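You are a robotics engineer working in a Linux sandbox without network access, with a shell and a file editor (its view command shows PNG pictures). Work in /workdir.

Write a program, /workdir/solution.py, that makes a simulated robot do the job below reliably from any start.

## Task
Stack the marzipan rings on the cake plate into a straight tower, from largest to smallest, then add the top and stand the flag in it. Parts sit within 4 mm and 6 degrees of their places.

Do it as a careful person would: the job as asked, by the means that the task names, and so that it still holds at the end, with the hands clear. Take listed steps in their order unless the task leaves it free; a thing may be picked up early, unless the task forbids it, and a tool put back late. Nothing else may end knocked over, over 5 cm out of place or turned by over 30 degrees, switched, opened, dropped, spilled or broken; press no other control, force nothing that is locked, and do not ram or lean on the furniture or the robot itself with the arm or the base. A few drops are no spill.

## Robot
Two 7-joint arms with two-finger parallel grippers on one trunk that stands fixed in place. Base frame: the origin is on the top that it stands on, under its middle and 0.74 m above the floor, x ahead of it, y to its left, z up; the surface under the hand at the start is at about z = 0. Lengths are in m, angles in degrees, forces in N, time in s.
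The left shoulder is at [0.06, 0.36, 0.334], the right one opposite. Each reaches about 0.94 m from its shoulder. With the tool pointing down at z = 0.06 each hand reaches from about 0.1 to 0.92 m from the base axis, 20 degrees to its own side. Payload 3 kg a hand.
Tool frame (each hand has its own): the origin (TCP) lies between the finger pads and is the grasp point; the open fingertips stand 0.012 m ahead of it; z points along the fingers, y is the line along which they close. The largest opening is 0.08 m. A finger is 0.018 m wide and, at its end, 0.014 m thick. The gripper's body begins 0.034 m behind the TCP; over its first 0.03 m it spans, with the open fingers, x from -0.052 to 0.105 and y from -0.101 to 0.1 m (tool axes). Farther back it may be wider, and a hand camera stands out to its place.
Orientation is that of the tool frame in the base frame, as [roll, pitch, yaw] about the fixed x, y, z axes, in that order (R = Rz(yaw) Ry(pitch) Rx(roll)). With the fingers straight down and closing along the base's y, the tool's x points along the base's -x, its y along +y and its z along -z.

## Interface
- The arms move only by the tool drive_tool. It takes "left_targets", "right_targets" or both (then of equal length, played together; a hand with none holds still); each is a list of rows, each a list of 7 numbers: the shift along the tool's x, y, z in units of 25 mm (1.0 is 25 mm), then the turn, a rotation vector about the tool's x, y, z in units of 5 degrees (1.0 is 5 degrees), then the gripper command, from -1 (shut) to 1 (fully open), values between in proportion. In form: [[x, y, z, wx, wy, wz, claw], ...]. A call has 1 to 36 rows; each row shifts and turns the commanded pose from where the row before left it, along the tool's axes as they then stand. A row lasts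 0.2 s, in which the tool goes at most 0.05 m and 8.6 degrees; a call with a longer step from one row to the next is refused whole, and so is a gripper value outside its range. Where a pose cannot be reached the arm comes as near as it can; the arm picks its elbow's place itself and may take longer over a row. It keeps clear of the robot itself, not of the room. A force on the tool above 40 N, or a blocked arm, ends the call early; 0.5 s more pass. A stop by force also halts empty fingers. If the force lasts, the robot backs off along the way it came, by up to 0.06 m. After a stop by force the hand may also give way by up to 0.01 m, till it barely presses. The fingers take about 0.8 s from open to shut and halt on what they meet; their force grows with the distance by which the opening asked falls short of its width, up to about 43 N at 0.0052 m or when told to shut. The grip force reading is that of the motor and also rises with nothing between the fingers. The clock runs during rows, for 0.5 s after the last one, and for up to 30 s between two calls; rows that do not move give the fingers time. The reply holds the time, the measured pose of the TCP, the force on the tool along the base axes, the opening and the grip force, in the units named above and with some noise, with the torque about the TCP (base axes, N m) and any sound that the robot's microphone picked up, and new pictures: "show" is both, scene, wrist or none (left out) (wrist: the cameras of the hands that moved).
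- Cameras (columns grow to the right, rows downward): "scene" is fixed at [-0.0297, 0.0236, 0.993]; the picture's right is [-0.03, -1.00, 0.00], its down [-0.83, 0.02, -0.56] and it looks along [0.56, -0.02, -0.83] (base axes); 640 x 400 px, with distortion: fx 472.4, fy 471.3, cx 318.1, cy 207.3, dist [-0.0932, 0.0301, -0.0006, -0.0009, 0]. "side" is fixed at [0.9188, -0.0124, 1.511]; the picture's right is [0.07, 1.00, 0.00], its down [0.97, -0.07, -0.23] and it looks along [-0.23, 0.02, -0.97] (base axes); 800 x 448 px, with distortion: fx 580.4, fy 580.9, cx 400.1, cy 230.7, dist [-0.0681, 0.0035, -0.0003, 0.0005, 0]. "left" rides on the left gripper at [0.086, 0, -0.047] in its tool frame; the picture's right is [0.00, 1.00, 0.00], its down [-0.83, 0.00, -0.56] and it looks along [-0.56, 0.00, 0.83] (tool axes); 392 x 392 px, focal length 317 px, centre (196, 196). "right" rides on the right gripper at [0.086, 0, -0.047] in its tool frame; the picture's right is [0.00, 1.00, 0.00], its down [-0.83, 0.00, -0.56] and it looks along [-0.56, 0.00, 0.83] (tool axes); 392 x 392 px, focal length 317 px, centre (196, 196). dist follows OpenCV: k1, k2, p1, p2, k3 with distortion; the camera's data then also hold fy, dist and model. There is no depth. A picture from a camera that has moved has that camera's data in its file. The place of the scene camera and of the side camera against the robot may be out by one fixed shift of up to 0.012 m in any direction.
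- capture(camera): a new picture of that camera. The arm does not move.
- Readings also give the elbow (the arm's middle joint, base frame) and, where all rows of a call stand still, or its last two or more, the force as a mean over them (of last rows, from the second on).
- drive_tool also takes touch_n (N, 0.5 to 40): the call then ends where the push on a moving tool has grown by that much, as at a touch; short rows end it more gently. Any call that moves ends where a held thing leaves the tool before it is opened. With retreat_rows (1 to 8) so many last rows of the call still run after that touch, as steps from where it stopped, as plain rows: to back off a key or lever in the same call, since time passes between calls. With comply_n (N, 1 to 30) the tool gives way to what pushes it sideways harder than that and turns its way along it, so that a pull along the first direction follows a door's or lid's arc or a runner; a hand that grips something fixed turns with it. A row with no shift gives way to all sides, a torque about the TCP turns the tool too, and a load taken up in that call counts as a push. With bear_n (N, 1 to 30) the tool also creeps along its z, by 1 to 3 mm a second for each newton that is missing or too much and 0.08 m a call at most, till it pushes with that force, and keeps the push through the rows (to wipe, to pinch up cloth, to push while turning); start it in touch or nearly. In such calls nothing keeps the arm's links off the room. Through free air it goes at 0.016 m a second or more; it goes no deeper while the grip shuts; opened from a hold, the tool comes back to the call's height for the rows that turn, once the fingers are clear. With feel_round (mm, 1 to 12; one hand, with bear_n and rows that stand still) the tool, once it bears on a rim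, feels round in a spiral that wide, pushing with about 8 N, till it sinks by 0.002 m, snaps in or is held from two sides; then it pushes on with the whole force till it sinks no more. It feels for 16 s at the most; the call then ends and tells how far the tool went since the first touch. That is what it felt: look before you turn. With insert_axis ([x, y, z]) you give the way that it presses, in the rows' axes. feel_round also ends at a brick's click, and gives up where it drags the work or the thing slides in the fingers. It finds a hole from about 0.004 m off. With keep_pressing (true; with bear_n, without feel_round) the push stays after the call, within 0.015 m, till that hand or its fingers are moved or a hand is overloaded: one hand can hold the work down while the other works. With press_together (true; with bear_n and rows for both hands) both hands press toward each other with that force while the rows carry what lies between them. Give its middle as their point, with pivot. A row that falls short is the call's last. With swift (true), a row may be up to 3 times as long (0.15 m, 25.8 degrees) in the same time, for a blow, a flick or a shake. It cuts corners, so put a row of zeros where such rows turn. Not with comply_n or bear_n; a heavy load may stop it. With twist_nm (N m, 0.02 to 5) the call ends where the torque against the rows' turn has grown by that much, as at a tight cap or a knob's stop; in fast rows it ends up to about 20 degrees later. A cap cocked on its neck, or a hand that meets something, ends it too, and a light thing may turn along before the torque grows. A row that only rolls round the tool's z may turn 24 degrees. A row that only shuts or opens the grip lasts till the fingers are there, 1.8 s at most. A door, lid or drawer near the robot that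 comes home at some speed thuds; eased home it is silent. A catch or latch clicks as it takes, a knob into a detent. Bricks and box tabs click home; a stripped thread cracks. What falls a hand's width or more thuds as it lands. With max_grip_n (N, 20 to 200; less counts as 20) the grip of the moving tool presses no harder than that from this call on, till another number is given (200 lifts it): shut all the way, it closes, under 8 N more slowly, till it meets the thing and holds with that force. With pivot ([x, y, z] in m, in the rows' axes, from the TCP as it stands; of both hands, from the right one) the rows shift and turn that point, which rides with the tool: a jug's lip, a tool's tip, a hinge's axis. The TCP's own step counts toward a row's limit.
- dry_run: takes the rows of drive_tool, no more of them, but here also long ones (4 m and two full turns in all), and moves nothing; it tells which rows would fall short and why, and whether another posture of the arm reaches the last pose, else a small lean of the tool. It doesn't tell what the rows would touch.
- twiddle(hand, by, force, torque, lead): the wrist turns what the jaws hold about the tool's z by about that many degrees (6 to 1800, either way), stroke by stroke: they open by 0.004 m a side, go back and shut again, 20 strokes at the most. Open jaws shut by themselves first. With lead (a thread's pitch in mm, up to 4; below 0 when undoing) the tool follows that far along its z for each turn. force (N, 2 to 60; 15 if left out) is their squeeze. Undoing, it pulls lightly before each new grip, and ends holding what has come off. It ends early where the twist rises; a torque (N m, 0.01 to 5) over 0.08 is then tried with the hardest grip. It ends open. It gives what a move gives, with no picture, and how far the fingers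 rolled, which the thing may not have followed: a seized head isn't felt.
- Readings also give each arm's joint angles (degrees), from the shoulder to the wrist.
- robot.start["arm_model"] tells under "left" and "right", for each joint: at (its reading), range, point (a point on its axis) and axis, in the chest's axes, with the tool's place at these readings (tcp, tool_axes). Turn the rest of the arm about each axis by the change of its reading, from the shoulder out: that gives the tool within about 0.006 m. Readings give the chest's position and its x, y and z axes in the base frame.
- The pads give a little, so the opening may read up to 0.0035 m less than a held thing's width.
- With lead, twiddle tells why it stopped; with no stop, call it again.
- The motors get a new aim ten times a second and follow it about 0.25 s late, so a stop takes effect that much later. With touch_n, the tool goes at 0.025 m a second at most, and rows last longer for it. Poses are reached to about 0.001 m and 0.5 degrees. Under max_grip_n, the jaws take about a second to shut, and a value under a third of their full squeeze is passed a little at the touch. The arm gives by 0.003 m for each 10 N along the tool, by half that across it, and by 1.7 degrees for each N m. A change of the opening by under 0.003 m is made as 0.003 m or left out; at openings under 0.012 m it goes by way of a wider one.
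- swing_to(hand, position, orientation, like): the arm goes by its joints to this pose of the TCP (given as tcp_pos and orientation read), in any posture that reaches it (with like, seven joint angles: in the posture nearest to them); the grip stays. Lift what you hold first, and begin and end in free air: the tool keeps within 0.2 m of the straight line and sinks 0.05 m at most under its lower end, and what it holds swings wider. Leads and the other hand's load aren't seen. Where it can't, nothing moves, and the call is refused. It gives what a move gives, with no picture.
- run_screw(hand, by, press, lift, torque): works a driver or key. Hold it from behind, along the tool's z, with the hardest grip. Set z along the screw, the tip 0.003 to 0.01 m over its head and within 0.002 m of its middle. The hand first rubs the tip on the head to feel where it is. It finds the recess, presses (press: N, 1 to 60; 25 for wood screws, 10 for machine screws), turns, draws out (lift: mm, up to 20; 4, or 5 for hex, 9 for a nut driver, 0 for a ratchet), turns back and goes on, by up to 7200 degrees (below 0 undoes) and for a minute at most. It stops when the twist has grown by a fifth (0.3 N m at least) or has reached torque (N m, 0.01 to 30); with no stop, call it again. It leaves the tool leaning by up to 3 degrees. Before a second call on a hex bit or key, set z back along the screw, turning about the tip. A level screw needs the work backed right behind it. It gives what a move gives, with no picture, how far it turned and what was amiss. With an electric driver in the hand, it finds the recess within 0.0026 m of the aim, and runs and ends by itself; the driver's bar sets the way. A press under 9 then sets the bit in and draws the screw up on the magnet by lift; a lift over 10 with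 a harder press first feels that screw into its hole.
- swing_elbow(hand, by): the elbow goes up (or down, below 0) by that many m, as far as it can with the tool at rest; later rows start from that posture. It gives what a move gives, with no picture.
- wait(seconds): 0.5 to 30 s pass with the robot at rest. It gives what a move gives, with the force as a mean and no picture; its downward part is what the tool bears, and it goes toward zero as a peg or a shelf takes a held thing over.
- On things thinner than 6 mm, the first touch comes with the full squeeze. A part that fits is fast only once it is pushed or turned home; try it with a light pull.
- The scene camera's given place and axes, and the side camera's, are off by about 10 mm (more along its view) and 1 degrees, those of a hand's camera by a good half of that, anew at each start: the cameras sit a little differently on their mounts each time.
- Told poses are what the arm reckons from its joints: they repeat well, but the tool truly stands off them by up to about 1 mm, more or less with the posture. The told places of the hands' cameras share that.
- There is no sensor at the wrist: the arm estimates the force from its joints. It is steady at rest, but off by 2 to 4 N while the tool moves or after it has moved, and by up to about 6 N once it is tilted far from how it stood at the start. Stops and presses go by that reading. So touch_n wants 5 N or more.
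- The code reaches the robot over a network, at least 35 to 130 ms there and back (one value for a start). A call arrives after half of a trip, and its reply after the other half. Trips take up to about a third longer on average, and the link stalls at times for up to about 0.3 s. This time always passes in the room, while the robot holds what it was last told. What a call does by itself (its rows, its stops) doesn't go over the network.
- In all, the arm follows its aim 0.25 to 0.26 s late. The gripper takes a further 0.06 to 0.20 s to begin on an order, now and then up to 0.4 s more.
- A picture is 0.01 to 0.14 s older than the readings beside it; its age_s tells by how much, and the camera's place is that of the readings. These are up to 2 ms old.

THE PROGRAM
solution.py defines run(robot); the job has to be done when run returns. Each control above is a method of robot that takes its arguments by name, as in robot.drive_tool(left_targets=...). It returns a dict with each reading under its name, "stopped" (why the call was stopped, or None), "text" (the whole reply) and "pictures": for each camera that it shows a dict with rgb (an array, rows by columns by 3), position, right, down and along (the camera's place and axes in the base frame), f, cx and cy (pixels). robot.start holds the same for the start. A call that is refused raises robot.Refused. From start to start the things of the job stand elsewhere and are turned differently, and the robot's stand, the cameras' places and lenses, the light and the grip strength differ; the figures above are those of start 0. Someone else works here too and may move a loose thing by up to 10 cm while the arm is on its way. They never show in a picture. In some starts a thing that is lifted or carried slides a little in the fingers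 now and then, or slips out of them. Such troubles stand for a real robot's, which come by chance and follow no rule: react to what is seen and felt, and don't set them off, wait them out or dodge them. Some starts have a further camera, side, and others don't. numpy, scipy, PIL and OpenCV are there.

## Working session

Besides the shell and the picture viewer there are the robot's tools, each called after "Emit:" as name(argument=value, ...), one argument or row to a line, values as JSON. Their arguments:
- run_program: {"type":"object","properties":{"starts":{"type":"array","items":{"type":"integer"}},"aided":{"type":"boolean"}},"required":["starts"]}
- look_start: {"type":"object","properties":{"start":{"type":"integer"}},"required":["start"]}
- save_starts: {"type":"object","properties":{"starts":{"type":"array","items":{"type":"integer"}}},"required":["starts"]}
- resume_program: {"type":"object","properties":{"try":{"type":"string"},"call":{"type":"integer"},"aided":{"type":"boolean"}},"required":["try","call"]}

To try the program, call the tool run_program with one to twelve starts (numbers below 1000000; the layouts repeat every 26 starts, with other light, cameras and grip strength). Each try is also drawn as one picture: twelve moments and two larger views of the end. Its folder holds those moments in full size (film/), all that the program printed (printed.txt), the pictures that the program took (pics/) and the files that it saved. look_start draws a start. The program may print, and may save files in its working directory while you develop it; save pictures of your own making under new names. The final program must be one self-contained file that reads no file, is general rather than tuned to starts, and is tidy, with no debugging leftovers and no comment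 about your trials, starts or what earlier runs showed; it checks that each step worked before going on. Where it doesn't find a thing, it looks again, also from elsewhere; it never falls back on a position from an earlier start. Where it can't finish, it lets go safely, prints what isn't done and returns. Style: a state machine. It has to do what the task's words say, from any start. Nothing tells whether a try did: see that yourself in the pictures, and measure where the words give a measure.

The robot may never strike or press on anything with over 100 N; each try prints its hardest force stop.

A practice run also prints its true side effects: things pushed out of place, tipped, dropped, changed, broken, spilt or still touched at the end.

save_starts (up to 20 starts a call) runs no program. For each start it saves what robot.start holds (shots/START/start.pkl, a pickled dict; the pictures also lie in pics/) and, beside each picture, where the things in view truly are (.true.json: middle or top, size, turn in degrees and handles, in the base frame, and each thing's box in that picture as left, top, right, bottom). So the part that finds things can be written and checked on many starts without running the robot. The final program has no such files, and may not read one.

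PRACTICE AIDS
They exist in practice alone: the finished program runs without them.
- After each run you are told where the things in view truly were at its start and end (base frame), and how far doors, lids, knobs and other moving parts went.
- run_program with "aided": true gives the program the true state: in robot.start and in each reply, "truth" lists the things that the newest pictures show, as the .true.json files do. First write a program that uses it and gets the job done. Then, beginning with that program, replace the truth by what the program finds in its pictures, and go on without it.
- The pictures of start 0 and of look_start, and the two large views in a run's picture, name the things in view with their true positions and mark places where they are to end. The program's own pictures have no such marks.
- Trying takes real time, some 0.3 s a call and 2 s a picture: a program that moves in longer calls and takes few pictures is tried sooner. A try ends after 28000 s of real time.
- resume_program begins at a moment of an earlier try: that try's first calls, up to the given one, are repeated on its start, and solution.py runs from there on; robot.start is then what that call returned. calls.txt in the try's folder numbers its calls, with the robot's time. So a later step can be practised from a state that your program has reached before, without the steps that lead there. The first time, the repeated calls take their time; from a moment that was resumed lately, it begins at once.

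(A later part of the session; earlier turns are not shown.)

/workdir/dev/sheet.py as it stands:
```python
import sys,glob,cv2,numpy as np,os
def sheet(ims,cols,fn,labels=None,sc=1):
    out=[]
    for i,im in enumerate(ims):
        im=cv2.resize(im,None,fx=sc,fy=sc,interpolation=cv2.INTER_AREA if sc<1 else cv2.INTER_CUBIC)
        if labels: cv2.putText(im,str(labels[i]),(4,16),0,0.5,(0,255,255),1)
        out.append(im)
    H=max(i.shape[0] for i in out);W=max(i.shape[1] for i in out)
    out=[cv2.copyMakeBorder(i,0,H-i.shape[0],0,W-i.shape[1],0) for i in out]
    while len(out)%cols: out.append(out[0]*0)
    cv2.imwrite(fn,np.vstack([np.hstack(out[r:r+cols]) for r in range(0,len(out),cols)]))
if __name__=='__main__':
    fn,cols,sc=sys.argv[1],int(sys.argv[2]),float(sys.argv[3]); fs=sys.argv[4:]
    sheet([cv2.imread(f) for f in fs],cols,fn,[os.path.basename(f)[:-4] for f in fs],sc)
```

```bash
cd /workdir; cat dev/p2_vision.py
```

```text
# -------------------------------------------------------------------- vision

class Picture:
    """A hand camera's picture.  Its pose follows the calibration of that camera."""

    def __init__(self, camera, shot, tcp, gap):
        self.camera, self.gap = camera, gap
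        self.tool = Pose(np.array(tcp), Camera.axes_of(shot) @ camera.told.axes.T)
        self.focal, self.centre = shot["f"], np.array([shot["cx"], shot["cy"]]) - 0.5
        self.rgb = np.asarray(shot["rgb"], dtype=np.float32)
        self.size = np.array(self.rgb.shape[1::-1])
        self.crusts = {}

    @property
    def pose(self):
        mount = self.camera.mount
        return Pose(self.tool.world(mount.pos), self.tool.axes @ mount.axes)

    def project(self, points):
        """Pixels and depths of points."""
        local = self.pose.local(points)
        depth = np.maximum(local[..., 2], 0.01)
        return self.centre + self.focal * local[..., :2] / depth[..., None], depth

    def channel(self, name, depth):
        """Warmth is red less blue; crust is warmth with the icing lines filled in."""
        if name == "colour":
            return self.rgb
        if name == "red":
            return np.ascontiguousarray(self.rgb[..., 0])
        if name == "cloth":
            return self.rgb[..., 0] - 2 * self.rgb[..., 1] + self.rgb[..., 2] / 2
        warmth = self.rgb[..., 0] - self.rgb[..., 2]
        if name == "warmth":
            return warmth
        width = (int(2.5 * MM * self.focal / depth) | 1) + 2
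        if width not in self.crusts:
            disc = cv2.getStructuringElement(cv2.MORPH_ELLIPSE, (width, width))
            self.crusts[width] = cv2.morphologyEx(warmth, cv2.MORPH_CLOSE, disc)
        return self.crusts[width]

    def shows(self, points, border=3):
        """Which points lie inside the picture and clear of the fingers."""
        pixels, depth = self.project(points)
        seen = ((pixels > border) & (pixels < self.size - 1 - border)).all(axis=-1) & (depth > 0.02)
        eye = self.camera.mount.pos
        rays = self.tool.local(points) - eye
        rays[np.abs(rays) < 1e-9] = 1e-9
        margin = self.camera.doubt + 1.5 * MM
        for mirror in ([1, 1, 1], [1, -1, 1]):
            for low, high in finger_boxes(self.gap):
                near = (np.subtract(low, margin) - eye * mirror) / (rays * mirror)
                far = (np.add(high, margin) - eye * mirror) / (rays * mirror)
                seen &= np.minimum(near, far).max(axis=-1) > np.maximum(near, far).min(axis=-1)
        return seen

    def read(self, image, pixels):
        pixels = pixels.astype(np.float32)
        return cv2.remap(image, pixels[..., 0], pixels[..., 1], cv2.INTER_LINEAR,
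                         borderMode=cv2.BORDER_REPLICATE)

    def from_above(self, channel, z, cell):
        """The channel on the level plane at z: (values with NaN where unseen, places)."""
        eye = self.pose.pos
        ahead = self.pose.axes[:, 2]
        depth = (eye[2] - z) / max(-ahead[2], 0.5)
        steps = np.arange(-0.85 * depth, 0.85 * depth, cell)
        places = np.stack(np.meshgrid(steps, steps, [0.0], indexing="ij"), axis=-1)[:, :, 0]
        places += eye + depth * ahead
        places[..., 2] = z
        image = cv2.GaussianBlur(self.channel(channel, depth), (0, 0),
                                 0.4 * cell * self.focal / depth)
        values = self.read(image, self.project(places)[0])
        values[~self.shows(places, 0)] = np.nan
        return values, places


class Camera:
    """Where a hand camera sits on its tool: as told, and as calibrated."""

    def __init__(self, tool, shot):
        self.told = Pose(tool.local(np.array(shot["position"])), tool.axes.T @ self.axes_of(shot))
        self.mount = self.told
        self.doubt = 6 * MM

    @staticmethod
    def axes_of(shot):
        axes = np.stack([shot["right"], shot["down"], shot["along"]], axis=1)
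        return Rotation.from_matrix(axes).as_matrix()


Edges = namedtuple("Edges", "points normals pixels found seen")
EDGE_STEP = 20
EDGE_BLOOM = 0.4


def find_edges(picture, body, others, reach):
    """Search the picture across the body's outlines, up to `reach` to either side."""
    eye, axes = picture.pose
    results = [(np.zeros((0, 3)), np.zeros((0, 2)), np.zeros((0, 2)), np.zeros(0, dtype=bool))]
    total = 0
    for outline, points, normals in body.outlines(eye):
        total += len(points)
        keep = picture.shows(points)
        for other in others:
            if outline.side > 0 or other.middle[2] > body.middle[2] - 8 * MM:
                keep &= ~other.covers(eye, points + MM * normals, 1.2 * MM)
        if not keep.any():
            continue
        points, normals = points[keep], unit((normals[keep] @ axes)[:, :2])
        pixels, depth = picture.project(points)
        depth = np.median(depth)
        span = max(2.5, reach * picture.focal / depth)
        offsets = np.arange(-round(2 * span) - 3, round(2 * span) + 4) / 2
        lines = pixels[:, None] + offsets[:, None] * normals[:, None]
        along = (normals[:, ::-1] * [1, -1])[:, None]
        image = picture.channel(outline.channel, depth)
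        values = sum(picture.read(image, lines + k * along) for k in (-0.8, 0, 0.8)) / 3
        steps = values[:, :-6] - values[:, 6:]
        sharp = steps + values[:, 2:-4] - values[:, 4:-2]
        if outline.channel == "colour":
            steps, sharp = (np.linalg.norm(v, axis=-1) for v in (steps, sharp))
        offsets = offsets[3:-3]
        peaks = (sharp[:, 1:-1] >= sharp[:, :-2]) & (sharp[:, 1:-1] > sharp[:, 2:])
        liking = peaks * sharp[:, 1:-1] * np.exp(-0.6 * (offsets[1:-1] / span) ** 2)
        rows, best = np.arange(len(points)), liking.argmax(axis=1) + 1
        before, at, after = (sharp[rows, best + k] for k in (-1, 0, 1))
        shift = offsets[best] + 0.25 * (before - after) / np.minimum(before - 2 * at + after, -1e-6)
        found = (liking.max(axis=1) > 0) & (steps[rows, best] > EDGE_STEP)
        results.append((body.frame.local(points), normals,
                        pixels + np.where(found, shift - EDGE_BLOOM, 0)[:, None] * normals, found))
    points, normals, pixels, found = map(np.concatenate, zip(*results))
    return Edges(points, normals, pixels, found, len(points) / total)


def edge_misses(picture, body, edges):
    """Miss of each edge point, in units of its usual scatter, and that unit in pixels."""
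    pixels, depth = picture.project(body.frame.world(edges.points))
    scatter = np.hypot(0.5, 0.3 * MM * picture.focal / depth)
    return ((pixels - edges.pixels) * edges.normals).sum(axis=1) / scatter, scatter


class Match(namedtuple("Match", "body share seen")):
    """`seen` is how much of the outline was in view, `share` how much of that was there."""

    def good(self, seen=0.35):
        return self.seen >= seen and self.share >= 0.65


def compare(pictures, body, others):
    hits, seen = [], 0
    for picture in pictures:
        edges = find_edges(picture, body, others, 1.5 * MM)
        hits.extend(edges.found & (np.abs(edge_misses(picture, body, edges)[0]) < 2.2))
        seen += edges.seen
    return Match(body, sum(hits) / max(len(hits), 1), seen)


# What is known of a body beforehand: spreads of its place along three axes and of its
# tilt about them.
Belief = namedtuple("Belief", "shift tilt axes", defaults=(np.eye(3),))
LEVEL = Belief((0.03, 0.03, 0.5 * MM), (0.3, 0.3, 0.3))
LOOSE = Belief((0.03, 0.03, 6 * MM), (12, 12, 12))
WIDEST = np.array([16, 12, 8, 5, 3, 1.5, 1.5]) * MM
WIDE = np.array([8, 5, 3, 1.5, 1.5]) * MM
NARROW = np.array([4, 2, 1.5]) * MM
SHARED_ERROR = 3


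def fit(sightings, beliefs, others=(), reaches=WIDE, camera=None):
    """Move bodies, and a camera's mount if given, till outlines and edges agree.

    `sightings` are (picture, body) pairs; `beliefs` maps each body to its Belief.
    """
    slots = {body: slice(6 * i, 6 * i + 6) for i, body in enumerate(beliefs)}
    believed = {body: body.copy() for body in beliefs}
    size = 6 * len(beliefs) + 6
    mount_slot = slice(size - 6, size)
    mount_spread = np.repeat([10 * MM, np.radians(0.8)], 3)
    for reach in reaches:
        measured = [(picture, body, find_edges(picture, body,
                                               [o for o in others if o is not body], reach))
                    for picture, body in sightings]
        for _ in range(3):
            normal, pull = np.zeros((size, size)), np.zeros(size)
            for picture, body, edges in measured:
                misses, scatter = edge_misses(picture, body, edges)
                points = body.frame.world(edges.points)
                local = picture.pose.local(points)
                across = (edges.normals * local[:, :2]).sum(axis=1) / local[:, 2]
                slope = np.column_stack([edges.normals, -across])
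                slope *= (picture.focal / local[:, 2] / scatter)[:, None]
                in_base = slope @ picture.pose.axes.T
                rows = np.zeros((len(points), size))
                rows[:, slots[body]] = np.hstack([in_base, np.cross(points - body.pos, in_base)])
                if picture.camera is camera:
                    rows[:, mount_slot] = -np.hstack([slope, np.cross(local, slope)])
                weights = edges.found / (1 + (misses * MM / reach) ** 2) / SHARED_ERROR ** 2
                normal += rows.T @ (rows * weights[:, None])
                pull -= rows.T @ (misses * weights)
            for body, belief in beliefs.items():
                axes = np.kron(np.eye(2), belief.axes)
                spread = np.concatenate([belief.shift, np.radians(belief.tilt)])
                stiffness = axes @ np.diag(spread ** -2.0) @ axes.T
                drift = np.concatenate([body.pos - believed[body].pos,
                                        np.cross(believed[body].axis, body.axis)])
                normal[slots[body], slots[body]] += stiffness
                pull[slots[body]] -= stiffness @ drift
            normal[mount_slot, mount_slot] += np.diag(mount_spread ** -2.0)
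            if camera:
                told, mount = camera.told, camera.mount
                twist = Rotation.from_matrix(told.axes.T @ mount.axes).as_rotvec()
                pull[mount_slot] -= np.concatenate([told.local(mount.pos), twist]) / mount_spread ** 2
            step = np.linalg.solve(normal, pull)
            for body, slot in slots.items():
                body.pos = body.pos + step[slot][:3]
                body.axis = rotation(step[slot][3:]) @ body.axis
            if camera:
                shift, twist = step[mount_slot].reshape(2, 3)
                camera.mount = Pose(mount.world(shift), mount.axes @ rotation(twist))


def match(pictures, guess, belief, others, reaches=WIDE):
    body = guess.copy()
    fit([(picture, body) for picture in pictures], {body: belief}, others, reaches)
    return compare(pictures, body, others)


def likely_places(picture, shape, z, count):
    """Places on the level z where the picture looks most like the shape."""
    probe, cell = shape.probe, 2.5 * MM
    values, places = picture.from_above(probe.channel, z + probe.height, cell)
    rim = int(max(probe.lows) / cell) + 2
    padded = np.pad(values, rim, constant_values=np.nan)

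    def shifted(offset):
        row, column = rim + np.round(offset[:2] / cell).astype(int)
        return padded[row:row + values.shape[0], column:column + values.shape[1]]

    score = np.zeros_like(values)
    for out in spokes(24):
        low = np.max([shifted(out * radius) for radius in probe.lows], axis=0)
        score += np.nan_to_num(np.clip(shifted(out * probe.high) - low, -20, 70)) / 24
    score = cv2.GaussianBlur(score, (0, 0), 1)
    peaks = np.argwhere((score == cv2.dilate(score, np.ones((9, 9)))) & (score > 14))
    peaks = sorted(map(tuple, peaks), key=lambda peak: -score[peak])
    return [places[peak] - UP * probe.height for peak in peaks[:count]]


def cloth_share(pictures, flag, direction):
    """Share of a cloth flying in this direction that shows red in the pictures."""
    points = flag.cloth_points(direction)
    red = []
    for picture in pictures:
        pixels = picture.project(points)[0][None]
        values = picture.read(picture.channel("cloth", 1), pixels)[0]
        red.extend(values[picture.shows(points)] > 40)
    return sum(red) / max(len(red), len(points))


BOARD_HEIGHT = 11.2 * MM
# The board's corners, measured from the flag holder, which is a part of it.
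BOARD = (np.array([-0.295, -0.481]), np.array([0.045, 0.379]))


def board_contrast(picture, board):
    """How clearly the picture shows the edges of a dark board at this pose."""
    corners = np.column_stack([box_corners(*BOARD)[[0, 1, 3, 2]], np.zeros(4)])
    sides = np.roll(corners, -1, axis=0) - corners
    rim = corners + np.linspace(0.05, 0.95, 25)[:, None, None] * sides
    outward = 9 * MM * unit(np.cross(UP, sides))
    inside, outside = (board.world(rim + k * outward).reshape(-1, 3) for k in (-1, 1))
    inner, outer = (picture.read(picture.rgb, picture.project(points)[0][None])[0]
                    for points in (inside, outside))
    steps = np.minimum(np.linalg.norm(outer - inner, axis=1), 60)
    steps = steps[picture.shows(inside) & picture.shows(outside)]
    return steps.sum() / max(len(steps), 30)
```

```bash
cd /workdir; cat dev/p3_motion.py; cat dev/p4_grips.py
```

```text
# -------------------------------------------------------------------- motion

DOWN = np.diag([-1.0, 1.0, -1.0])
TOOL = Pose(np.zeros(3), np.eye(3))
OPEN = 0.08
PALM = ([-0.055, -0.102, -0.2], [0.107, 0.102, -0.034])
ARM_RADIUS = 0.065
MAX_ROWS = 36


class Setback(Exception):
    """A step did not work; the job takes stock and tries again."""


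def attitude(yaw, pitch=0.0):
    """Tool axes, fingers down.  A pitch above zero raises the camera's side."""
    return turn("z", yaw) @ DOWN @ turn("y", pitch)


class Room:
    """What a hand has to keep clear of: parts, the ground and the leaflet.

    The leaflet leans back from behind the board, so all that strip is kept clear.
    """

    def __init__(self, bodies, board):
        self.points = np.concatenate([np.zeros((0, 3))] + [body.points() for body in bodies])
        self.board = board

    def ground_gap(self, points):
        over_board = True
        if self.board:
            over_board = box_distance(self.board.local(points)[:, :2], *BOARD) < 6 * MM
        return (points[:, 2] - over_board * BOARD_HEIGHT).min()

    def leaflet_gap(self, points):
        if not self.board:
            return np.inf
        x, y, z = self.board.local(points).T
        face = 0.9 * (x - BOARD[0][0] + 0.02 + 0.45 * z)
        beside = np.abs(y - np.mean(BOARD, axis=0)[1]) - 0.32
        return np.maximum.reduce([face, beside, z - 0.255]).min()

    def clearance(self, hand, pose, opening, load=None):
        """The least gap between these and the arm, the hand or the load in its fingers."""
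        local = pose.local(self.points)
        local = local[np.abs(local[:, :2]).max(axis=1) < 0.2]
        mirrored = np.column_stack([local[:, 0], np.abs(local[:, 1]), local[:, 2]])
        gaps = [box_distance(mirrored, *box).min(initial=1) for box in finger_boxes(opening)]
        palm = pose.world(box_corners(*PALM))
        gaps += [box_distance(local, *PALM).min(initial=1) - 4 * MM,
                 self.ground_gap(palm) - 4 * MM, self.leaflet_gap(palm)]
        arm = hand.forearm(pose)
        tall = self.points[self.points[:, 2] > 0.08]
        gaps += [np.linalg.norm(tall[:, None] - arm, axis=-1).min(initial=1) - ARM_RADIUS,
                 self.leaflet_gap(arm) - ARM_RADIUS]
        if load:
            points = load.points()
            box = points.min(axis=0), points.max(axis=0)
            gaps += [box_distance(local, *box).min(initial=1),
                     self.leaflet_gap(pose.world(box_corners(*box)))]
        return min(gaps)

    def route(self, hand, goal, opening, load):
        """The lowest way to the goal that keeps well clear: straight, or up, across and down."""
        ends = [(pose, self.clearance(hand, pose, opening, load)) for pose in (hand.pose, goal)]

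        def slack(pose):
            wanted = min(gap - 2 * MM + 0.3 * (apart(pose.pos, end.pos)
                                               + 0.1 * np.linalg.norm(pose.axes - end.axes))
                         for end, gap in ends)
            return self.clearance(hand, pose, opening, load) - min(wanted, 0.02)

        ways = [[goal]]
        for height in np.arange(min(hand.pose.pos[2], goal.pos[2]) + 0.03, 0.46, 0.03):
            ways.append([hand.within_reach(end.shifted(UP * (height - end.pos[2])))
                         for end, _ in ends if end.pos[2] < height] + [goal])
        for way in ways:
            if all(slack(pose) >= 0 for leg in zip([hand.pose] + way, way)
                   for pose in hand.between(*leg, np.linspace(0, 1, hand.steps(*leg, 0.02) + 1))):
                return way
        raise Setback("there is no clear way")


class Hand:
    REACH = 0.695
    MAX_TWIST = 125

    def __init__(self, robot, name):
        self.robot, self.name = robot, name
        self.side = 1 if name == "left" else -1
        self.shoulder = np.add(robot.start["chest position"],
                               robot.start["arm_model"][name]["point"][1])
        self.rest = Pose(self.shoulder + [0.6, 0.1 * self.side, 0.0], attitude(0))
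        self.note(robot.start)
        self.opening = OPEN
        self.camera = Camera(self.pose, robot.start["pictures"][name])

    def note(self, reply):
        axes = Rotation.from_euler("xyz", reply[f"{self.name}_orientation"], degrees=True)
        self.pose = Pose(np.array(reply[f"{self.name}_tcp_pos"]), axes.as_matrix())
        self.gap = reply[f"{self.name}_finger_gap"]
        self.squeeze = reply[f"{self.name}_grasp_force"]
        self.joints = reply[f"{self.name}_joint angles"]

    @property
    def holding(self):
        return self.squeeze > 1 and self.gap > max(self.opening + 0.5 * MM, 3 * MM)

    @property
    def contorted(self):
        return abs(self.joints[2]) > 50

    def forearm(self, pose):
        """Points along the arm: behind the hand, the wrist, then up the forearm."""
        axis = pose.axes[:, 2]
        flange = pose.pos - 0.207 * axis
        back = self.shoulder - flange
        wrist = flange + 0.088 * unit(back - (back @ axis) * axis)
        to_elbow = unit(unit(self.shoulder - wrist) + 0.3 * UP)
        return np.array([flange] + [wrist + length * to_elbow for length in (0, 0.07, 0.14)])

    def stretch(self, pose):
        return np.linalg.norm(self.forearm(pose)[1] - self.shoulder)

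    def easy_yaw(self, place):
        """The yaw at which the last joint is in the middle of its range."""
        x, y, _ = place - self.shoulder
        return np.degrees(np.arctan2(y, x)) - 45 * self.side

    def twist(self, pose):
        level = rotation(-lean_vector(-pose.axes[:, 2])) @ pose.axes @ DOWN
        yaw = np.degrees(np.arctan2(level[1, 0], level[0, 0]))
        return (yaw - self.easy_yaw(pose.pos) + 180) % 360 - 180

    def yaw(self, pose):
        return self.easy_yaw(pose.pos) + self.twist(pose)

    def reaches(self, pose):
        return 0.28 < self.stretch(pose) < self.REACH and abs(self.twist(pose)) < self.MAX_TWIST

    def within_reach(self, pose):
        while self.stretch(pose) > self.REACH:
            pose = pose.shifted(5 * MM * unit((self.shoulder - pose.pos) * [1, 1, 0]))
        return pose

    def facing(self, target, distance, axes):
        """The pose with these axes from which the camera looks straight at the target."""
        mount = self.camera.told
        return Pose(target - axes @ (mount.pos + distance * mount.axes[:, 2]), axes)

    def steps(self, start, goal, pace):
        """Rows needed from pose to pose."""
        lean = angle_between(start.axes[:, 2], goal.axes[:, 2])
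        swing = lean + abs(self.yaw(goal) - self.yaw(start))
        return int(max(np.linalg.norm(goal.pos - start.pos) / pace, swing / 7.5)) + 1

    def between(self, start, goal, shares):
        """Poses part of the way along, turning the way round that the last joint allows."""
        first, last = (np.concatenate([pose.pos, lean_vector(-pose.axes[:, 2]), [self.yaw(pose)]])
                       for pose in (start, goal))
        for share in shares:
            mix = first + share * (last - first)
            yield Pose(mix[:3], rotation(mix[3:6]) @ attitude(mix[6]))

    def move(self, way, pace=0.045, touch=None, look=False):
        """Go through the poses; return the picture from the end if asked to look.

        With `touch` the move is slow and ends early at that force.
        """
        poses = [self.pose]
        for goal in way:
            if touch:
                lengths = [1] * self.steps(poses[-1], goal, 4.5 * MM)
            else:
                lengths = [0.4] + [1] * (self.steps(poses[-1], goal, pace) - 1) + [0.5, 0.15]
            poses += self.between(poses[-1], goal, np.cumsum(lengths) / sum(lengths))
        rows = [[*a.local(b.pos) / 0.025,
                 *Rotation.from_matrix(a.axes.T @ b.axes).as_rotvec(degrees=True) / 5]
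                for a, b in zip(poses, poses[1:] + poses[-1:])]
        was_holding = self.holding
        reply = self.drive(rows, look, **({"touch_n": touch} if touch else {}))
        if was_holding and not self.holding:
            raise Setback("it slipped out of the fingers")
        if not touch and np.linalg.norm(self.pose.pos - way[-1].pos) > 8 * MM:
            raise Setback(f"the {self.name} hand fell short: {reply['stopped']}")
        if look:
            shots = reply["pictures"] or self.robot.capture(camera=self.name)["pictures"]
            return Picture(self.camera, shots[self.name], self.pose.pos, self.gap)
        return None

    def set_fingers(self, opening):
        self.opening = opening
        self.drive([[0] * 6] * 3, False, max_grip_n=20)

    def drive(self, rows, look, **options):
        rows = [[float(value) for value in (*row, 2 * self.opening / OPEN - 1)] for row in rows]
        while True:
            chunk, rows = rows[:MAX_ROWS], rows[MAX_ROWS:]
            reply = self.robot.drive_tool(**{f"{self.name}_targets": chunk}, **options,
                                          show="wrist" if look and not rows else "none")
            self.note(reply)
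            if reply["stopped"] or not rows:
                return reply

    def straighten(self):
        """Bring the elbow back up, with the hand at its place of rest."""
        self.note(self.robot.swing_to(hand=self.name, position=self.rest.pos.tolist(),
                                      orientation=[180, 0, 180], like=[0, 20, 0, 110, 0, 50, 0]))


# --------------------------------------------------------------------- grips

# Marzipan dents from about 7 N on, so the fingers close only `squeeze` past its width.
# `radius` is where the fingers hold a ring's wall, or 0 to hold the part across.
# `tips` is the height of the fingertips above the part's underside.
Hold = namedtuple("Hold", "radius width squeeze opening tips")
Grip = namedtuple("Grip", "hand pose opening")
APPROACH = 0.045
# The fingers that hold the first ring stand over the plate's rim, so they hold it
# higher up and let it go just above the plate's floor.
RIM_LIFT = 4 * MM


def hold_for(shape):
    width = 2 * shape.radius
    if shape is FLAG:
        return Hold(0, width, width, 0.032, 90 * MM)
    if width > 0.07:
        return Hold(shape.radius - WALL / 2, WALL, 2.8 * MM, 0.034,
                    5 * MM if shape is RINGS[0] else 3 * MM)
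    return Hold(0, width, 4.5 * MM, min(width + 0.018, OPEN), 3 * MM)


def fingertips(pose, opening):
    tips = box_corners(*finger_boxes(opening)[0])
    return pose.world(np.concatenate([tips, tips * [1, -1, 1]]))


def strain(hand, pose):
    """Cost of a pose for the arm: it likes a middling twist and some reach to spare."""
    return (hand.twist(pose) / 100) ** 2 + max(hand.stretch(pose) - 0.64, 0) / 0.05


def crowding(clearance):
    return np.inf if clearance < 0.5 * MM else max(0.016 - clearance, 0) ** 2 / 0.007 ** 2


def cheapest(options, further_cost):
    """The best of (cost, option) pairs; the further cost is worked out only where it matters."""
    least, best = np.inf, None
    for cost, option in sorted(options, key=lambda pair: pair[0]):
        if cost >= least:
            break
        cost += further_cost(option)
        if cost < least:
            least, best = cost, option
    return best


def plan_grip(part, hands, room):
    """The best way to take the part, with the fingers square to it and clear of the rest."""
    hold, frame = hold_for(part.shape), part.frame
    options = []
    for yaw, pitch, side in product(range(0, 360, 15), (0, -12, 15, 28),
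                                    (1, -1) if hold.radius else (0,)):
        axes = frame.axes @ attitude(yaw, pitch)
        ahead = 12 * MM * np.cos(np.radians(pitch)) + 9 * MM * np.sin(np.radians(abs(pitch)))
        pose = Pose(part.pos + (hold.tips + ahead) * part.axis + side * hold.radius * axes[:, 1],
                    axes)
        rise = max(1.5 * MM - room.ground_gap(fingertips(pose, hold.opening)), 0)
        if rise > 4.5 * MM:
            continue
        pose = pose.shifted(rise * part.axis)
        cost = abs(pitch) / 10 + rise / (1.5 * MM)
        if part.cloth is not None:
            cost += abs(part.cloth @ axes[:, 1]) + 0.5 * (part.cloth @ axes[:, 0] > 0)
        for hand in hands:
            if hand.reaches(pose) and hand.reaches(pose.backed(APPROACH)):
                across = max(-hand.side * part.pos[1], 0) / 0.05
                options.append((cost + across + strain(hand, pose), Grip(hand, pose, hold.opening)))
    grip = cheapest(options, lambda grip: crowding(room.clearance(*grip)))
    if not grip:
        raise Setback("there is no room to take it")
    return grip


def placing_pose(load, seat, yaw):
    """The tool pose that puts the load (a body in the tool frame) upright on the seat."""
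    axes = turn("z", yaw) @ rotation(-lean_vector(DOWN @ load.axis)) @ DOWN
    return Pose(seat - axes @ load.pos, axes)


def plan_placing(hand, load, seat, room):
    """The best yaw for setting the load down."""
    options = []
    for yaw in range(0, 360, 15):
        pose = placing_pose(load, seat, yaw)
        if hand.reaches(pose) and hand.reaches(pose.shifted(0.07 * UP)):
            swing = abs(hand.yaw(pose) - hand.yaw(hand.pose))
            options.append((strain(hand, pose) + swing / 90, yaw))
    yaw = cheapest(options, lambda yaw: crowding(
        room.clearance(hand, placing_pose(load, seat, yaw), hand.gap + 0.012) - 5 * MM))
    if yaw is None:
        raise Setback("there is no room to set it down")
    return yaw


def plan_view(hand, target, distance, yaw, pitch, room, screens):
    """A pose near the one asked for from which the target is seen free of the screens."""
    options = []
    for turned, tipped, farther in product(range(-180, 180, 20), (0, -12, 15, -30), (1, 1.3, 1.7)):
        pose = hand.facing(target, distance * farther, attitude(yaw + turned, pitch + tipped))
        if pitch + tipped > -20 and hand.reaches(pose):
            swing = abs(hand.yaw(pose) - yaw)
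            options.append((swing / 60 + abs(tipped) / 15 + 3 * (farther - 1), pose))

    def hindrance(pose):
        eye = pose.world(hand.camera.told.pos)
        hidden = any(screen.covers(eye, target[None], 0.025)[0] for screen in screens)
        return 3 * hidden + crowding(room.clearance(hand, pose, OPEN) - 0.01)

    pose = cheapest(options, hindrance)
    if not pose:
        raise Setback("there is no room to look")
    return pose
```

```bash
cd /workdir; cat dev/p5_job.py
```

```text
# ----------------------------------------------------------------------- job

ORDER = RINGS + [TOP, FLAG]
FLAG_DEPTH = 24.5 * MM
HOVER = 0.055
WELL_PLACED = 2.2 * MM
MAX_TRIES = 7
MAX_SETBACKS = 25
# Yaw, pitch, distance and aim beside the plate of the views that calibrate a camera.
CALIBRATION_VIEWS = ((-20, 0, 0.32, 0.12), (45, -12, 0.23, 0.0), (90, 15, 0.38, 0.15),
                     (135, 0, 0.3, 0.08))


class Job:
    """The state machine.  Each state does one step and returns the next state."""

    def __init__(self, robot):
        self.robot = robot
        self.hands = [Hand(robot, "left"), Hand(robot, "right")]
        self.hand = self.hands[0]
        self.uncalibrated = list(self.hands)
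        self.plate = self.holder = self.board = self.overview = None
        self.plate_found = False
        self.loose = {}
        self.tower = []
        self.grip = self.load = self.last_seen = None
        self.tries = Counter()
        self.faults = []

    def run(self):
        state, setbacks = self.choose, 0
        while state:
            try:
                state = state()
            except (Setback, self.robot.Refused) as trouble:
                setbacks += 1
                print(f"{self.shape.name}: {trouble}")
                state = self.recover if setbacks < MAX_SETBACKS else self.finish

    # ---- states

    def choose(self):
        if self.uncalibrated or not self.plate_found:
            return self.find_plate
        if len(self.tower) == len(ORDER):
            return self.finish
        self.tries[self.shape] += 1
        if self.tries[self.shape] > MAX_TRIES:
            return self.finish
        return self.inspect if self.shape in self.loose else self.search

    def find_plate(self):
        for picture in self.lookouts(self.uncalibrated[:1] or self.hands):
            if not self.plate_found:
                self.spot_plate(picture)
            if not self.board:
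                self.spot_board(picture)
            if self.plate_found and self.board:
                self.overview = picture
                return self.calibrate if self.uncalibrated else self.choose
        self.faults.append("the plate or the board was not found")
        return self.finish

    def calibrate(self):
        """Learn how the camera sits on the hand from views of the plate and the parts."""
        hand, plate, camera = self.hand, self.plate, self.hand.camera
        pictures = [self.overview]
        for yaw, pitch, distance, aside in CALIBRATION_VIEWS:
            target = plate.middle + [0.03, hand.side * aside, 0]
            pictures.append(self.look(hand, target, distance, -hand.side * yaw, pitch))
        fit([(picture, plate) for picture in pictures], {plate: LEVEL}, (), WIDEST, camera)
        if not all(compare([picture], plate, ()).good(seen=0) for picture in pictures):
            self.plate_found, camera.mount = False, camera.told
            raise Setback("the views of the plate disagree")
        camera.doubt = MM
        self.discover(pictures)
        beliefs = {body: LEVEL if body.tilt < 2 else LOOSE
                   for body in self.bodies() if body.shape is not FLAG}
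        fit(list(product(pictures, beliefs)), beliefs, self.screens(), NARROW, camera)
        self.board = Pose(self.holder.pos, self.board.axes)
        if FLAG in self.loose:
            self.stand_flag(pictures)
        self.uncalibrated.remove(hand)
        return self.choose

    def search(self):
        """Look for the part from place after place; then once more, taking nothing as known."""
        for _ in range(2):
            for picture in self.lookouts(self.hands):
                self.refresh(picture)
                if self.shape in self.loose:
                    return self.inspect
            self.loose = {shape: body for shape, body in self.loose.items() if shape is FLAG}
        self.faults.append(f"the {self.shape.name} was not found")
        return self.finish

    def inspect(self):
        """Measure the part from near by and again from just above the grip."""
        shape = self.shape
        part = self.loose[shape]
        self.last_seen = part.pos
        grip = plan_grip(part, self.hands, self.room(shape))
        hand = grip.hand
        first = self.look(hand, part.middle, 0.17 + max(2 * shape.radius, shape.height) / 2,
                          hand.yaw(grip.pose))
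        self.refresh(first)
        if shape not in self.loose:
            raise Setback("it is no longer where it was")
        part = self.loose[shape]
        grip = plan_grip(part, [hand], self.room(shape))
        hand.opening = grip.opening
        second = self.travel(grip.pose.backed(APPROACH), look=True)
        found = self.settle([first, second], part)
        if not (found.good() and compare([second], found.body, self.screens(shape)).good(seen=0)):
            raise Setback("the two views of it disagree")
        self.loose[shape] = found.body
        start, end = part.frame, found.body.frame
        if np.linalg.norm(end.pos - start.pos) > 5 * MM or angle_between(part.axis, found.body.axis) > 7:
            return self.choose
        self.grip = Pose(end.world(start.local(grip.pose.pos)),
                         end.axes @ start.axes.T @ grip.pose.axes)
        return self.grasp

    def grasp(self):
        hand, hold = self.hand, hold_for(self.shape)
        hand.move([self.grip], touch=8)
        if np.linalg.norm(hand.pose.pos - self.grip.pos) > 3 * MM:
            raise Setback("the fingers met something on the way down")
        hand.set_fingers(hold.width - hold.squeeze)
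        if not hand.holding or abs(hand.gap - hold.width) > 4 * MM:
            raise Setback("the fingers did not close on it")
        part = self.loose.pop(self.shape)
        self.load = part.carried(hand.pose, TOOL)
        hand.move([hand.pose.shifted(0.035 * part.axis)], pace=0.02)
        return self.carry

    def carry(self):
        """Bring the part over the tower and see how it and the tower stand."""
        yaw = plan_placing(self.hand, self.load, self.seat(), self.room(self.shape, tower=False))
        above = self.seat() + UP * (FLAG_DEPTH + 0.03 if self.shape is FLAG else HOVER)
        picture = self.travel(placing_pose(self.load, above, yaw), look=True)
        self.see_load(picture)
        self.see_tower(picture)
        return self.set_down

    def set_down(self):
        self.put(self.seat())
        return self.verify

    def verify(self):
        """Measure the part on the tower; it is taken again if it does not sit well."""
        shape, hand = self.shape, self.hand
        part, pictures = self.loose.pop(shape), []
        yaw = hand.yaw(hand.pose)
        for turned in (0, -np.copysign(80, hand.twist(hand.pose))):
            self.loose[shape] = part
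            pictures.append(self.look(hand, part.middle, 0.2 + shape.height / 2, yaw + turned))
            self.see_plate(pictures[-1])
            found = self.settle(pictures, part)
            off = apart(found.body.pos, self.seat())
            sits = (found.good(seen=0.25) and abs(found.body.pos[2] - self.seat()[2]) < 4 * MM
                    and found.body.tilt < (6 if shape is FLAG else 4))
            if sits and off < WELL_PLACED and shape is not FLAG:
                break
        del self.loose[shape]
        if sits and off < WELL_PLACED + 0.3 * MM * self.tries[shape]:
            print(f"{shape.name}: in place, {off / MM:.1f} mm and {found.body.tilt:.1f} degrees off")
            self.tower.append(found.body)
            self.last_seen = None
        elif found.good(seen=0.25):
            print(f"{shape.name}: {off / MM:.1f} mm and {found.body.tilt:.1f} degrees off")
            self.loose[shape] = found.body
        return self.choose

    def recover(self):
        """Get the hand empty and free again."""
        hand = self.hand
        if self.load and hand.holding:
            self.put_aside()
            return self.choose
        if self.load:
            self.last_seen, self.load = hand.pose.world(self.load.pos), None
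        if hand.squeeze > 1:
            hand.set_fingers(min(hand.gap + 0.012, OPEN))
        if hand.pose.pos[2] < 0.3:
            hand.move([hand.within_reach(hand.pose.backed(0.04))], pace=0.02)
        return self.choose

    def finish(self):
        """Let go of anything still held, take the hands away and say what is left undone."""
        for step in (self.put_aside, self.let_go, self.rest_hands):
            try:
                step()
            except (Setback, self.robot.Refused) as trouble:
                self.faults.append(str(trouble))
        left = [shape.name for shape in ORDER[len(self.tower):]]
        print("Not done: " + ", ".join(left) if left else "The tower is complete.")
        for fault in self.faults:
            print(fault)

    # ---- what is known

    @property
    def shape(self):
        """The part whose turn it is."""
        return ORDER[min(len(self.tower), len(ORDER) - 1)]

    def seat(self):
        """Where that part belongs."""
        if self.shape is FLAG:
            return self.tower[-1].pos + UP * (TOP.height - FLAG_DEPTH)
        return self.plate.pos + UP * (PLATE_FLOOR + len(self.tower) * RINGS[0].height)

    def bodies(self):
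        return [body for body in (self.plate, self.holder, *self.tower, *self.loose.values()) if body]

    def screens(self, shape=None):
        """The bodies that hide or blur the outline of this shape."""
        return [body for body in self.bodies() if body.shape not in (shape, PLATE)]

    def room(self, without=None, tower=True):
        return Room([body for body in self.bodies() if body.shape is not without
                     and (tower or body not in (self.plate, *self.tower))], self.board)

    # ---- seeing

    def spot_plate(self, picture):
        for place in likely_places(picture, PLATE, BOARD_HEIGHT, 3):
            found = match([picture], Body(PLATE, place), Belief((0.03,) * 3, LEVEL.tilt),
                          self.screens())
            if found.good(seen=0.3) and abs(found.body.pos[2] - BOARD_HEIGHT) < 0.03:
                self.move_plate(np.append(found.body.pos[:2], BOARD_HEIGHT))
                self.plate_found = True
                return

    def move_plate(self, place):
        for body in self.tower:
            body.pos = body.pos + (place - self.plate.pos)
        self.plate = Body(PLATE, place)

    def spot_board(self, picture):
        """Find the flag holder as the round thing about which the board's edges fit."""
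        boards = []
        for place in likely_places(picture, HOLDER, BOARD_HEIGHT, 12):
            found = match([picture], Body(HOLDER, place), LEVEL, (), NARROW)
            if found.good():
                boards += [Pose(found.body.pos, turn("z", yaw)) for yaw in np.arange(-30, 31)]
        board = max(boards, key=lambda board: board_contrast(picture, board), default=None)
        if board and board_contrast(picture, board) > 25:
            self.board, self.holder = board, Body(HOLDER, board.pos)
            self.stand_flag([picture])

    def stand_flag(self, pictures):
        flag = Body(FLAG, self.holder.pos)
        flag.cloth = max(np.roll(spokes(24), -6, axis=0) @ self.board.axes.T,
                         key=lambda direction: cloth_share(pictures, flag, direction))
        self.loose[FLAG] = flag

    def settle(self, pictures, guess):
        """Fit a part near a guess; it counts as lying level if that fits about as well."""
        others = self.screens(guess.shape)
        if guess.shape is FLAG:
            return match(pictures, guess, Belief((MM, MM, 3 * MM), (4, 4, 4)), others)
        free = match(pictures, guess, LOOSE, others)
        levels = (0, BOARD_HEIGHT, self.seat()[2])
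        height = min(levels, key=lambda z: abs(z - free.body.pos[2]))
        level = match(pictures, Body(guess.shape, np.append(free.body.pos[:2], height)),
                      LEVEL, others, NARROW)
        return level if level.share > free.share - 0.07 else free

    def discover(self, pictures):
        """Find in the first picture the parts whose places are unknown; the others check them."""
        accounted = [body.shape for body in (*self.bodies(), self.load) if body]
        finds = []
        for shape in (shape for shape in ORDER[:-1] if shape not in accounted):
            for place in likely_places(pictures[0], shape, BOARD_HEIGHT, 3):
                found = match(pictures[:1], Body(shape, place), LOOSE, self.screens())
                if found.share > 0.5 and -0.012 < found.body.lowest < 0.035:
                    found = self.settle(pictures, found.body)
                    if found.good(seen=0.45) and -0.006 < found.body.lowest < 0.032:
                        finds.append(found)
        for found in sorted(finds, key=lambda f: abs(f.body.lowest - 0.006) / 0.1 - f.share):
            body = found.body
            if body.shape not in self.loose and all(
                    apart(body.pos, other.pos) > 0.015 for other in self.screens()):
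                self.loose[body.shape] = body

    def refresh(self, picture):
        """Bring all that the picture shows up to date."""
        self.see_plate(picture)
        for shape, body in list(self.loose.items()):
            due = shape is self.shape
            if due or shape is not FLAG and compare([picture], body, self.screens(shape)).seen > 0.5:
                found = self.settle([picture], body)
                if found.good(seen=0.25) and found.body.lowest > -0.006:
                    self.loose[shape] = found.body
                else:
                    del self.loose[shape]
        self.discover([picture])

    def see_plate(self, picture):
        others = self.screens() + ([self.load.carried(TOOL, picture.tool)] if self.load else [])
        found = match([picture], self.plate, Belief((3 * MM, 3 * MM, 0.1 * MM), LEVEL.tilt), others)
        if found.good(seen=0.2):
            self.move_plate(found.body.pos)
        elif found.seen > 0.2 and found.share < 0.4:
            self.plate_found = False
            raise Setback("the plate is no longer where it was")

    def see_tower(self, picture):
        self.see_plate(picture)
        if self.shape is FLAG:
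            found = match([picture], self.tower[-1], LEVEL,
                          [*self.screens(TOP), self.load.carried(TOOL, picture.tool)], NARROW)
            if found.good(seen=0.25):
                self.tower[-1] = found.body

    def see_load(self, picture):
        """See whether the part has slid in the fingers; return whether it has."""
        expected = self.load.carried(TOOL, picture.tool)
        if self.shape is FLAG:
            belief = Belief((8 * MM, 3 * MM, 2 * MM), (2, 4, 1), picture.tool.axes)
        else:
            belief = Belief((4 * MM, 0.7 * MM, 4 * MM), (3, 8, 1), picture.tool.axes)
        before = compare([picture], expected, ())
        found = match([picture], expected, belief, ())
        if found.share < before.share + 0.15 and self.shape is not FLAG:
            return False
        self.load = found.body.carried(picture.tool, TOOL)
        return True

    # ---- moving

    def travel(self, goal, look=False):
        hand = self.hand
        way = self.room().route(hand, goal, max(hand.gap, hand.opening), self.load)
        return hand.move(way, 0.035 if self.load else 0.045, look=look)

    def use(self, hand):
        """Give the work to this hand, with the other one out of its way."""
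        for other in self.hands:
            away = np.linalg.norm(other.pose.pos - other.rest.pos) > 0.02
            if away and other is not hand or other.contorted:
                self.hand = other
                self.travel(other.rest)
                if other.contorted:
                    other.straighten()
        self.hand = hand

    def rest_hands(self):
        self.use(None)

    def look(self, hand, target, distance, yaw, pitch=0):
        self.use(hand)
        hand.opening = OPEN
        screens = [body for body in self.tower if apart(body.pos, target) > 0.08]
        return self.travel(plan_view(hand, target, distance, yaw, pitch, self.room(), screens), True)

    def lookouts(self, hands):
        """Yield pictures of where the part was last seen, then of all that is within reach."""
        spots = [] if self.last_seen is None else [(*self.last_seen[:2], 0.36, 10)]
        spots += [(0.58, 0.22 * hand.side, 0.53, 34) for hand in hands]
        spots += [(x, y * hand.side, 0.37, 34) for hand in hands
                  for x, y in ((0.72, 0.1), (0.45, 0.1), (0.4, 0.42), (0.72, 0.42))]
        for x, y, distance, pitch in spots:
            hand = max(hands, key=lambda hand: hand.side * y)
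            yield self.look(hand, np.array([x, y, BOARD_HEIGHT]), distance, 0, pitch)

    def put(self, seat):
        """Lower the load from above onto the seat, by touch, and let it go."""
        hand, shape = self.hand, self.load.shape
        yaw = np.degrees(np.arctan2(*(hand.pose.axes @ placing_pose(self.load, seat, 0).axes.T)[1::-1, 0]))
        near = seat + UP * (FLAG_DEPTH + 4 * MM if shape is FLAG else 0.01)
        picture = hand.move([placing_pose(self.load, near, yaw)], pace=0.02, look=True)
        if self.see_load(picture):
            hand.move([placing_pose(self.load, near, yaw)], pace=0.02)
        end = seat + UP * (RIM_LIFT if shape is RINGS[0] else -2 * MM)
        hand.move([placing_pose(self.load, end, yaw)], touch=5)
        if hand.pose.world(self.load.pos)[2] > seat[2] + 9 * MM:
            raise Setback("it met something on the way down")
        self.let_go()
        self.loose[shape].pos = seat

    def let_go(self):
        hand = self.hand
        if self.load:
            self.loose[self.load.shape] = self.load.carried(TOOL, hand.pose)
            self.load = None
            hand.set_fingers(min(hand.gap + 0.013, OPEN))
            hand.move([hand.pose.backed(0.035)], pace=0.025)

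    def put_aside(self):
        """Set the load down on the nearest free spot of the board; the flag, in its holder."""
        if not self.load:
            return
        hand, shape = self.hand, self.load.shape
        spots = [self.holder.pos]
        if shape is not FLAG:
            ranges = [np.arange(low + shape.radius, high - shape.radius, 0.02)
                      for low, high in zip(*BOARD)]
            spots = self.board.world(np.array(list(product(*ranges, [0.0]))))

        def cost(spot):
            gap = min(apart(spot, body.pos) - body.shape.radius - shape.radius
                      for body in self.bodies())
            return apart(spot, hand.rest.pos) + 20 * max(0.045 - gap, 0)

        spot = min(spots, key=cost)
        yaw = plan_placing(hand, self.load, spot, self.room(HOLDER))
        self.travel(placing_pose(self.load, spot + HOVER * UP, yaw))
        self.put(spot)


def run(robot):
    Job(robot).run()
```

```bash
cd /workdir; cat dev/tail_dev.py; cat dev/common.py; cat /tmp/a.py; cp /tmp/a.py dev/plantest.py
```

```text
import pickle as _pickle, time as _time, traceback as _tb, sys as _sys


class _Rec:
    def __init__(self, robot):
        self.robot, self.start, self.Refused, self.log, self.job, self.n = robot, robot.start, robot.Refused, [], None, 0
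        self.cpu = _time.process_time(); self.truth = {}

    def __getattr__(self, name):
        def call(**kw):
            f = _sys._getframe(1); stack = []
            while f: stack.append(f.f_code.co_name); f = f.f_back
            stack = [s for s in stack[::-1] if hasattr(Job, s) and s not in ('run',)]
            cpu = _time.process_time() - self.cpu
            rep = getattr(self.robot, name)(**kw); self.n += 1
            job = self.job; h = job.hand.name if job.hand else 'left'
            tag = '/'.join(stack) + ' ' + job.shape.name
            snap = dict(bodies=[(b.shape.name, b.pos.copy(), b.axis.copy()) for b in job.bodies()], load=job.load and (job.load.shape.name, job.load.pos.copy(), job.load.axis.copy()), mounts={x.name: tuple(x.camera.mount) for x in job.hands}, n=self.n)
            self.log.append((tag, {**rep, 'snap': snap}))
            if h + '_tcp_pos' in rep:
                rows = kw.get(h + '_targets', [])
                extra = ''
                for o in rep.get('truth') or []:
                    nm = f"{o['size'][0] * 1000:.0f} mm ring" if o['name'] == 'marzipan ring' else o['name'].split()[-1]
                    c = np.array(o['centre'])
                    if nm == job.shape.name and job.load:
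                        ax = Rotation.from_euler('xyz', rep[h + '_orientation'], degrees=True).as_matrix()
                        extra += f" held true {np.round((c - rep[h + '_tcp_pos']) @ ax * 1000, 1)} tilt {o['tilt']} est {np.round(job.load.middle * 1000, 1)}"
                    elif nm in self.truth and nm not in ('leaflet',) and np.linalg.norm(c - self.truth[nm]) > 0.0025:
                        extra += f" MOVED {nm} {self.truth[nm]}->{c} tilt {o['tilt']}"
                    self.truth[nm] = c
                print(f"   [{self.n}] t={rep['time_s']} cpu={cpu:.1f} {tag} {h[0]} {name if name != 'drive_tool' else len(rows)} p={rep[h + '_tcp_pos']} o={rep[h + '_orientation']} F={rep[h + '_contact_force']} gap={rep[h + '_finger_gap']} {rep[h + '_grasp_force']} q={[round(q) for q in rep[h + '_joint angles']]} {(rep['stopped'] or '')[:110]}{extra}")
            self.cpu = _time.process_time()
            return rep
        return call


def run(robot):
    rec = _Rec(robot)
    rec.job = job = Job(rec)
    try:
        job.run()
    except Exception:
        _tb.print_exc(file=_sys.stdout)
    finally:
        for h in job.hands: print(h.name, 'mount', np.round(h.camera.told.local(h.camera.mount.pos) * 1000, 1))
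        _pickle.dump((robot.start, rec.log), open('log.pkl', 'wb'))
import sys,pickle,time; sys.path.insert(0,'/workdir/dev')
from sheet import sheet
import glob
src=''.join(open(f).read() for f in sorted(glob.glob('/workdir/dev/p[0-9]_*.py')))
exec(compile(src,'sol','exec'))
np.set_printoptions(precision=2,suppress=True,linewidth=200)
def tool_of(r,h): return Pose(np.array(r[h+'_tcp_pos']),Rotation.from_euler('xyz',r[h+'_orientation'],degrees=True).as_matrix())
def load(run):
    st,log=pickle.load(open(f'/workdir/runs/{run}/log.pkl','rb'))
    cams={h:Camera(tool_of(st,h),st['pictures'][h]) for h in('left','right')}
    P=[]
    for tag,r in log:
        for h,s in r['pictures'].items():
            if h in cams and h+'_tcp_pos' in r:
                p=Picture(cams[h],s,r[h+'_tcp_pos'],r[h+'_finger_gap']); p.tag=tag; p.hand=h; p.truth=r.get('truth'); P.append(p)
    return st,cams,P
def tbody(o):
    n=o['name']; c=np.array(o['centre'])
    sh=RINGS[round((.145-o['size'][0])/.01)] if n=='marzipan ring' else TOP if 'top' in n else PLATE if 'plate' in n else FLAG if 'flag' in n else None
    if sh is None: return None
    if sh is FLAG: c=c-.02*np.array([np.cos(np.radians(o['yaw'])),np.sin(np.radians(o['yaw'])),0])
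    b=Body(sh,c-UP*sh.height/2); b.ttilt=o['tilt']; return b
def tbodies(T): return {b.shape:b for b in map(tbody,T) if b}
def draw(p,bodies,others=(),sc=2):
    im=cv2.resize(p.rgb[...,::-1].astype('u1'),None,fx=sc,fy=sc,interpolation=cv2.INTER_CUBIC)
    for b in bodies:
        e=find_edges(p,b,[o for o in others if o is not b],1.5*MM); ok=e.found&(abs(edge_misses(p,b,e)[0])<2.2)
        for u,k in zip(p.project(b.frame.world(e.points))[0],ok):
            cv2.circle(im,tuple(int(a) for a in (u+.5)*sc*8-4),9,(0,255,0) if k else (255,0,255),-1,cv2.LINE_AA,3)
    return im
def mount(c): return c.told.local(c.mount.pos)*1000,np.degrees(Rotation.from_matrix(c.told.axes.T@c.mount.axes).as_rotvec())

def use_mounts(cams):
    M=pickle.load(open('/workdir/v/mounts.pkl','rb'))
    for c in cams.values():
        k=tuple(np.round(c.told.pos,7))
        if k in M: c.mount=Pose(*M[k]); c.doubt=MM
exec(open('/workdir/dev/common.py').read())
import json
class R: pass
def truth(s):
    T={}
    for f in glob.glob(f'/workdir/shots/{s}/pics/*.true.json'):
        d=json.load(open(f)); d=d if isinstance(d,list) else d.get('things',d)
        for o in d: T[(o['name'],round(o['size'][0],3))]=o
    return list(T.values())
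worst=[]
for s in range(26):
    r=R(); r.start=pickle.load(open(f'/workdir/shots/{s}/start.pkl','rb'))
    J=Job(r); TT=truth(s); T=tbodies(TT); bo=[o for o in TT if 'board' in o['name']][0]
    J.plate=T.pop(PLATE); J.plate.pos[2]=BOARD_HEIGHT; T[FLAG].pos[2]=BOARD_HEIGHT; J.holder=Body(HOLDER,T[FLAG].pos); J.board=Pose(J.holder.pos,turn('z',bo['yaw']-90)); T[FLAG].cloth=J.board.axes[:,1]
    for sh,b in T.items():
        if b.ttilt>3 and sh is not FLAG:
            l=J.board.local(b.pos)[:2]; d=np.concatenate([BOARD[0]-l,l-BOARD[1]]); k=d.argmax(); out=J.board.axes[:,k%2]*(1 if k>1 else -1)
            m=b.middle; b.axis=unit(UP+np.tan(np.radians(b.ttilt))*out); b.pos=m-b.axis*sh.height/2; b.pos[2]-=b.lowest
        elif sh is not FLAG: b.pos[2]=BOARD_HEIGHT if b.pos[2]>.006 else 0
    J.loose=T; line=f'{s}:'; t0=time.time()
    for h in J.hands: h.pose=h.rest
    for sh in ORDER:
        try:
            b=J.loose[sh]; g=plan_grip(b,J.hands,J.room(sh)); h=g.hand; c=J.room(sh).clearance(*g)
            pitch=np.degrees(np.arcsin((b.frame.axes.T@g.pose.axes)[2,0])); rise=(b.frame.local(g.pose.pos)[2]-hold_for(sh).tips-.012)*1000
            v=plan_view(h,b.middle,.21,h.yaw(g.pose),0,J.room(),J.tower); n1=len(J.room().route(h,v,OPEN,None)); h.pose=v
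            n2=len(J.room().route(h,g.pose.backed(APPROACH),g.opening,None))
            load=J.loose.pop(sh).carried(g.pose,TOOL); h.pose=g.pose.shifted(.035*b.axis); h.gap=hold_for(sh).width
            yaw=plan_placing(h,load,J.seat(),J.room(sh,False)); goal=placing_pose(load,J.seat()+UP*HOVER,yaw)
            w=J.room().route(h,goal,h.gap,load); h.pose=h.rest
            line+=f' | {h.name[0]}{h.twist(g.pose):.0f} c{c*1000:.0f}'+(f' p{pitch:.0f}' if abs(pitch)>1 else '')+(f' r{rise:.0f}' if rise>.5 else '')+(f' T{b.tilt:.0f}' if b.tilt>3 else '')+f' {n1}{n2}{len(w)}'
        except Setback as e: line+=f' | FAIL {sh.name} {e} {b.pos}'; J.loose.pop(sh,None)
        J.tower.append(Body(sh,J.seat()))
    print(line,f'{time.time()-t0:.1f}s')
```

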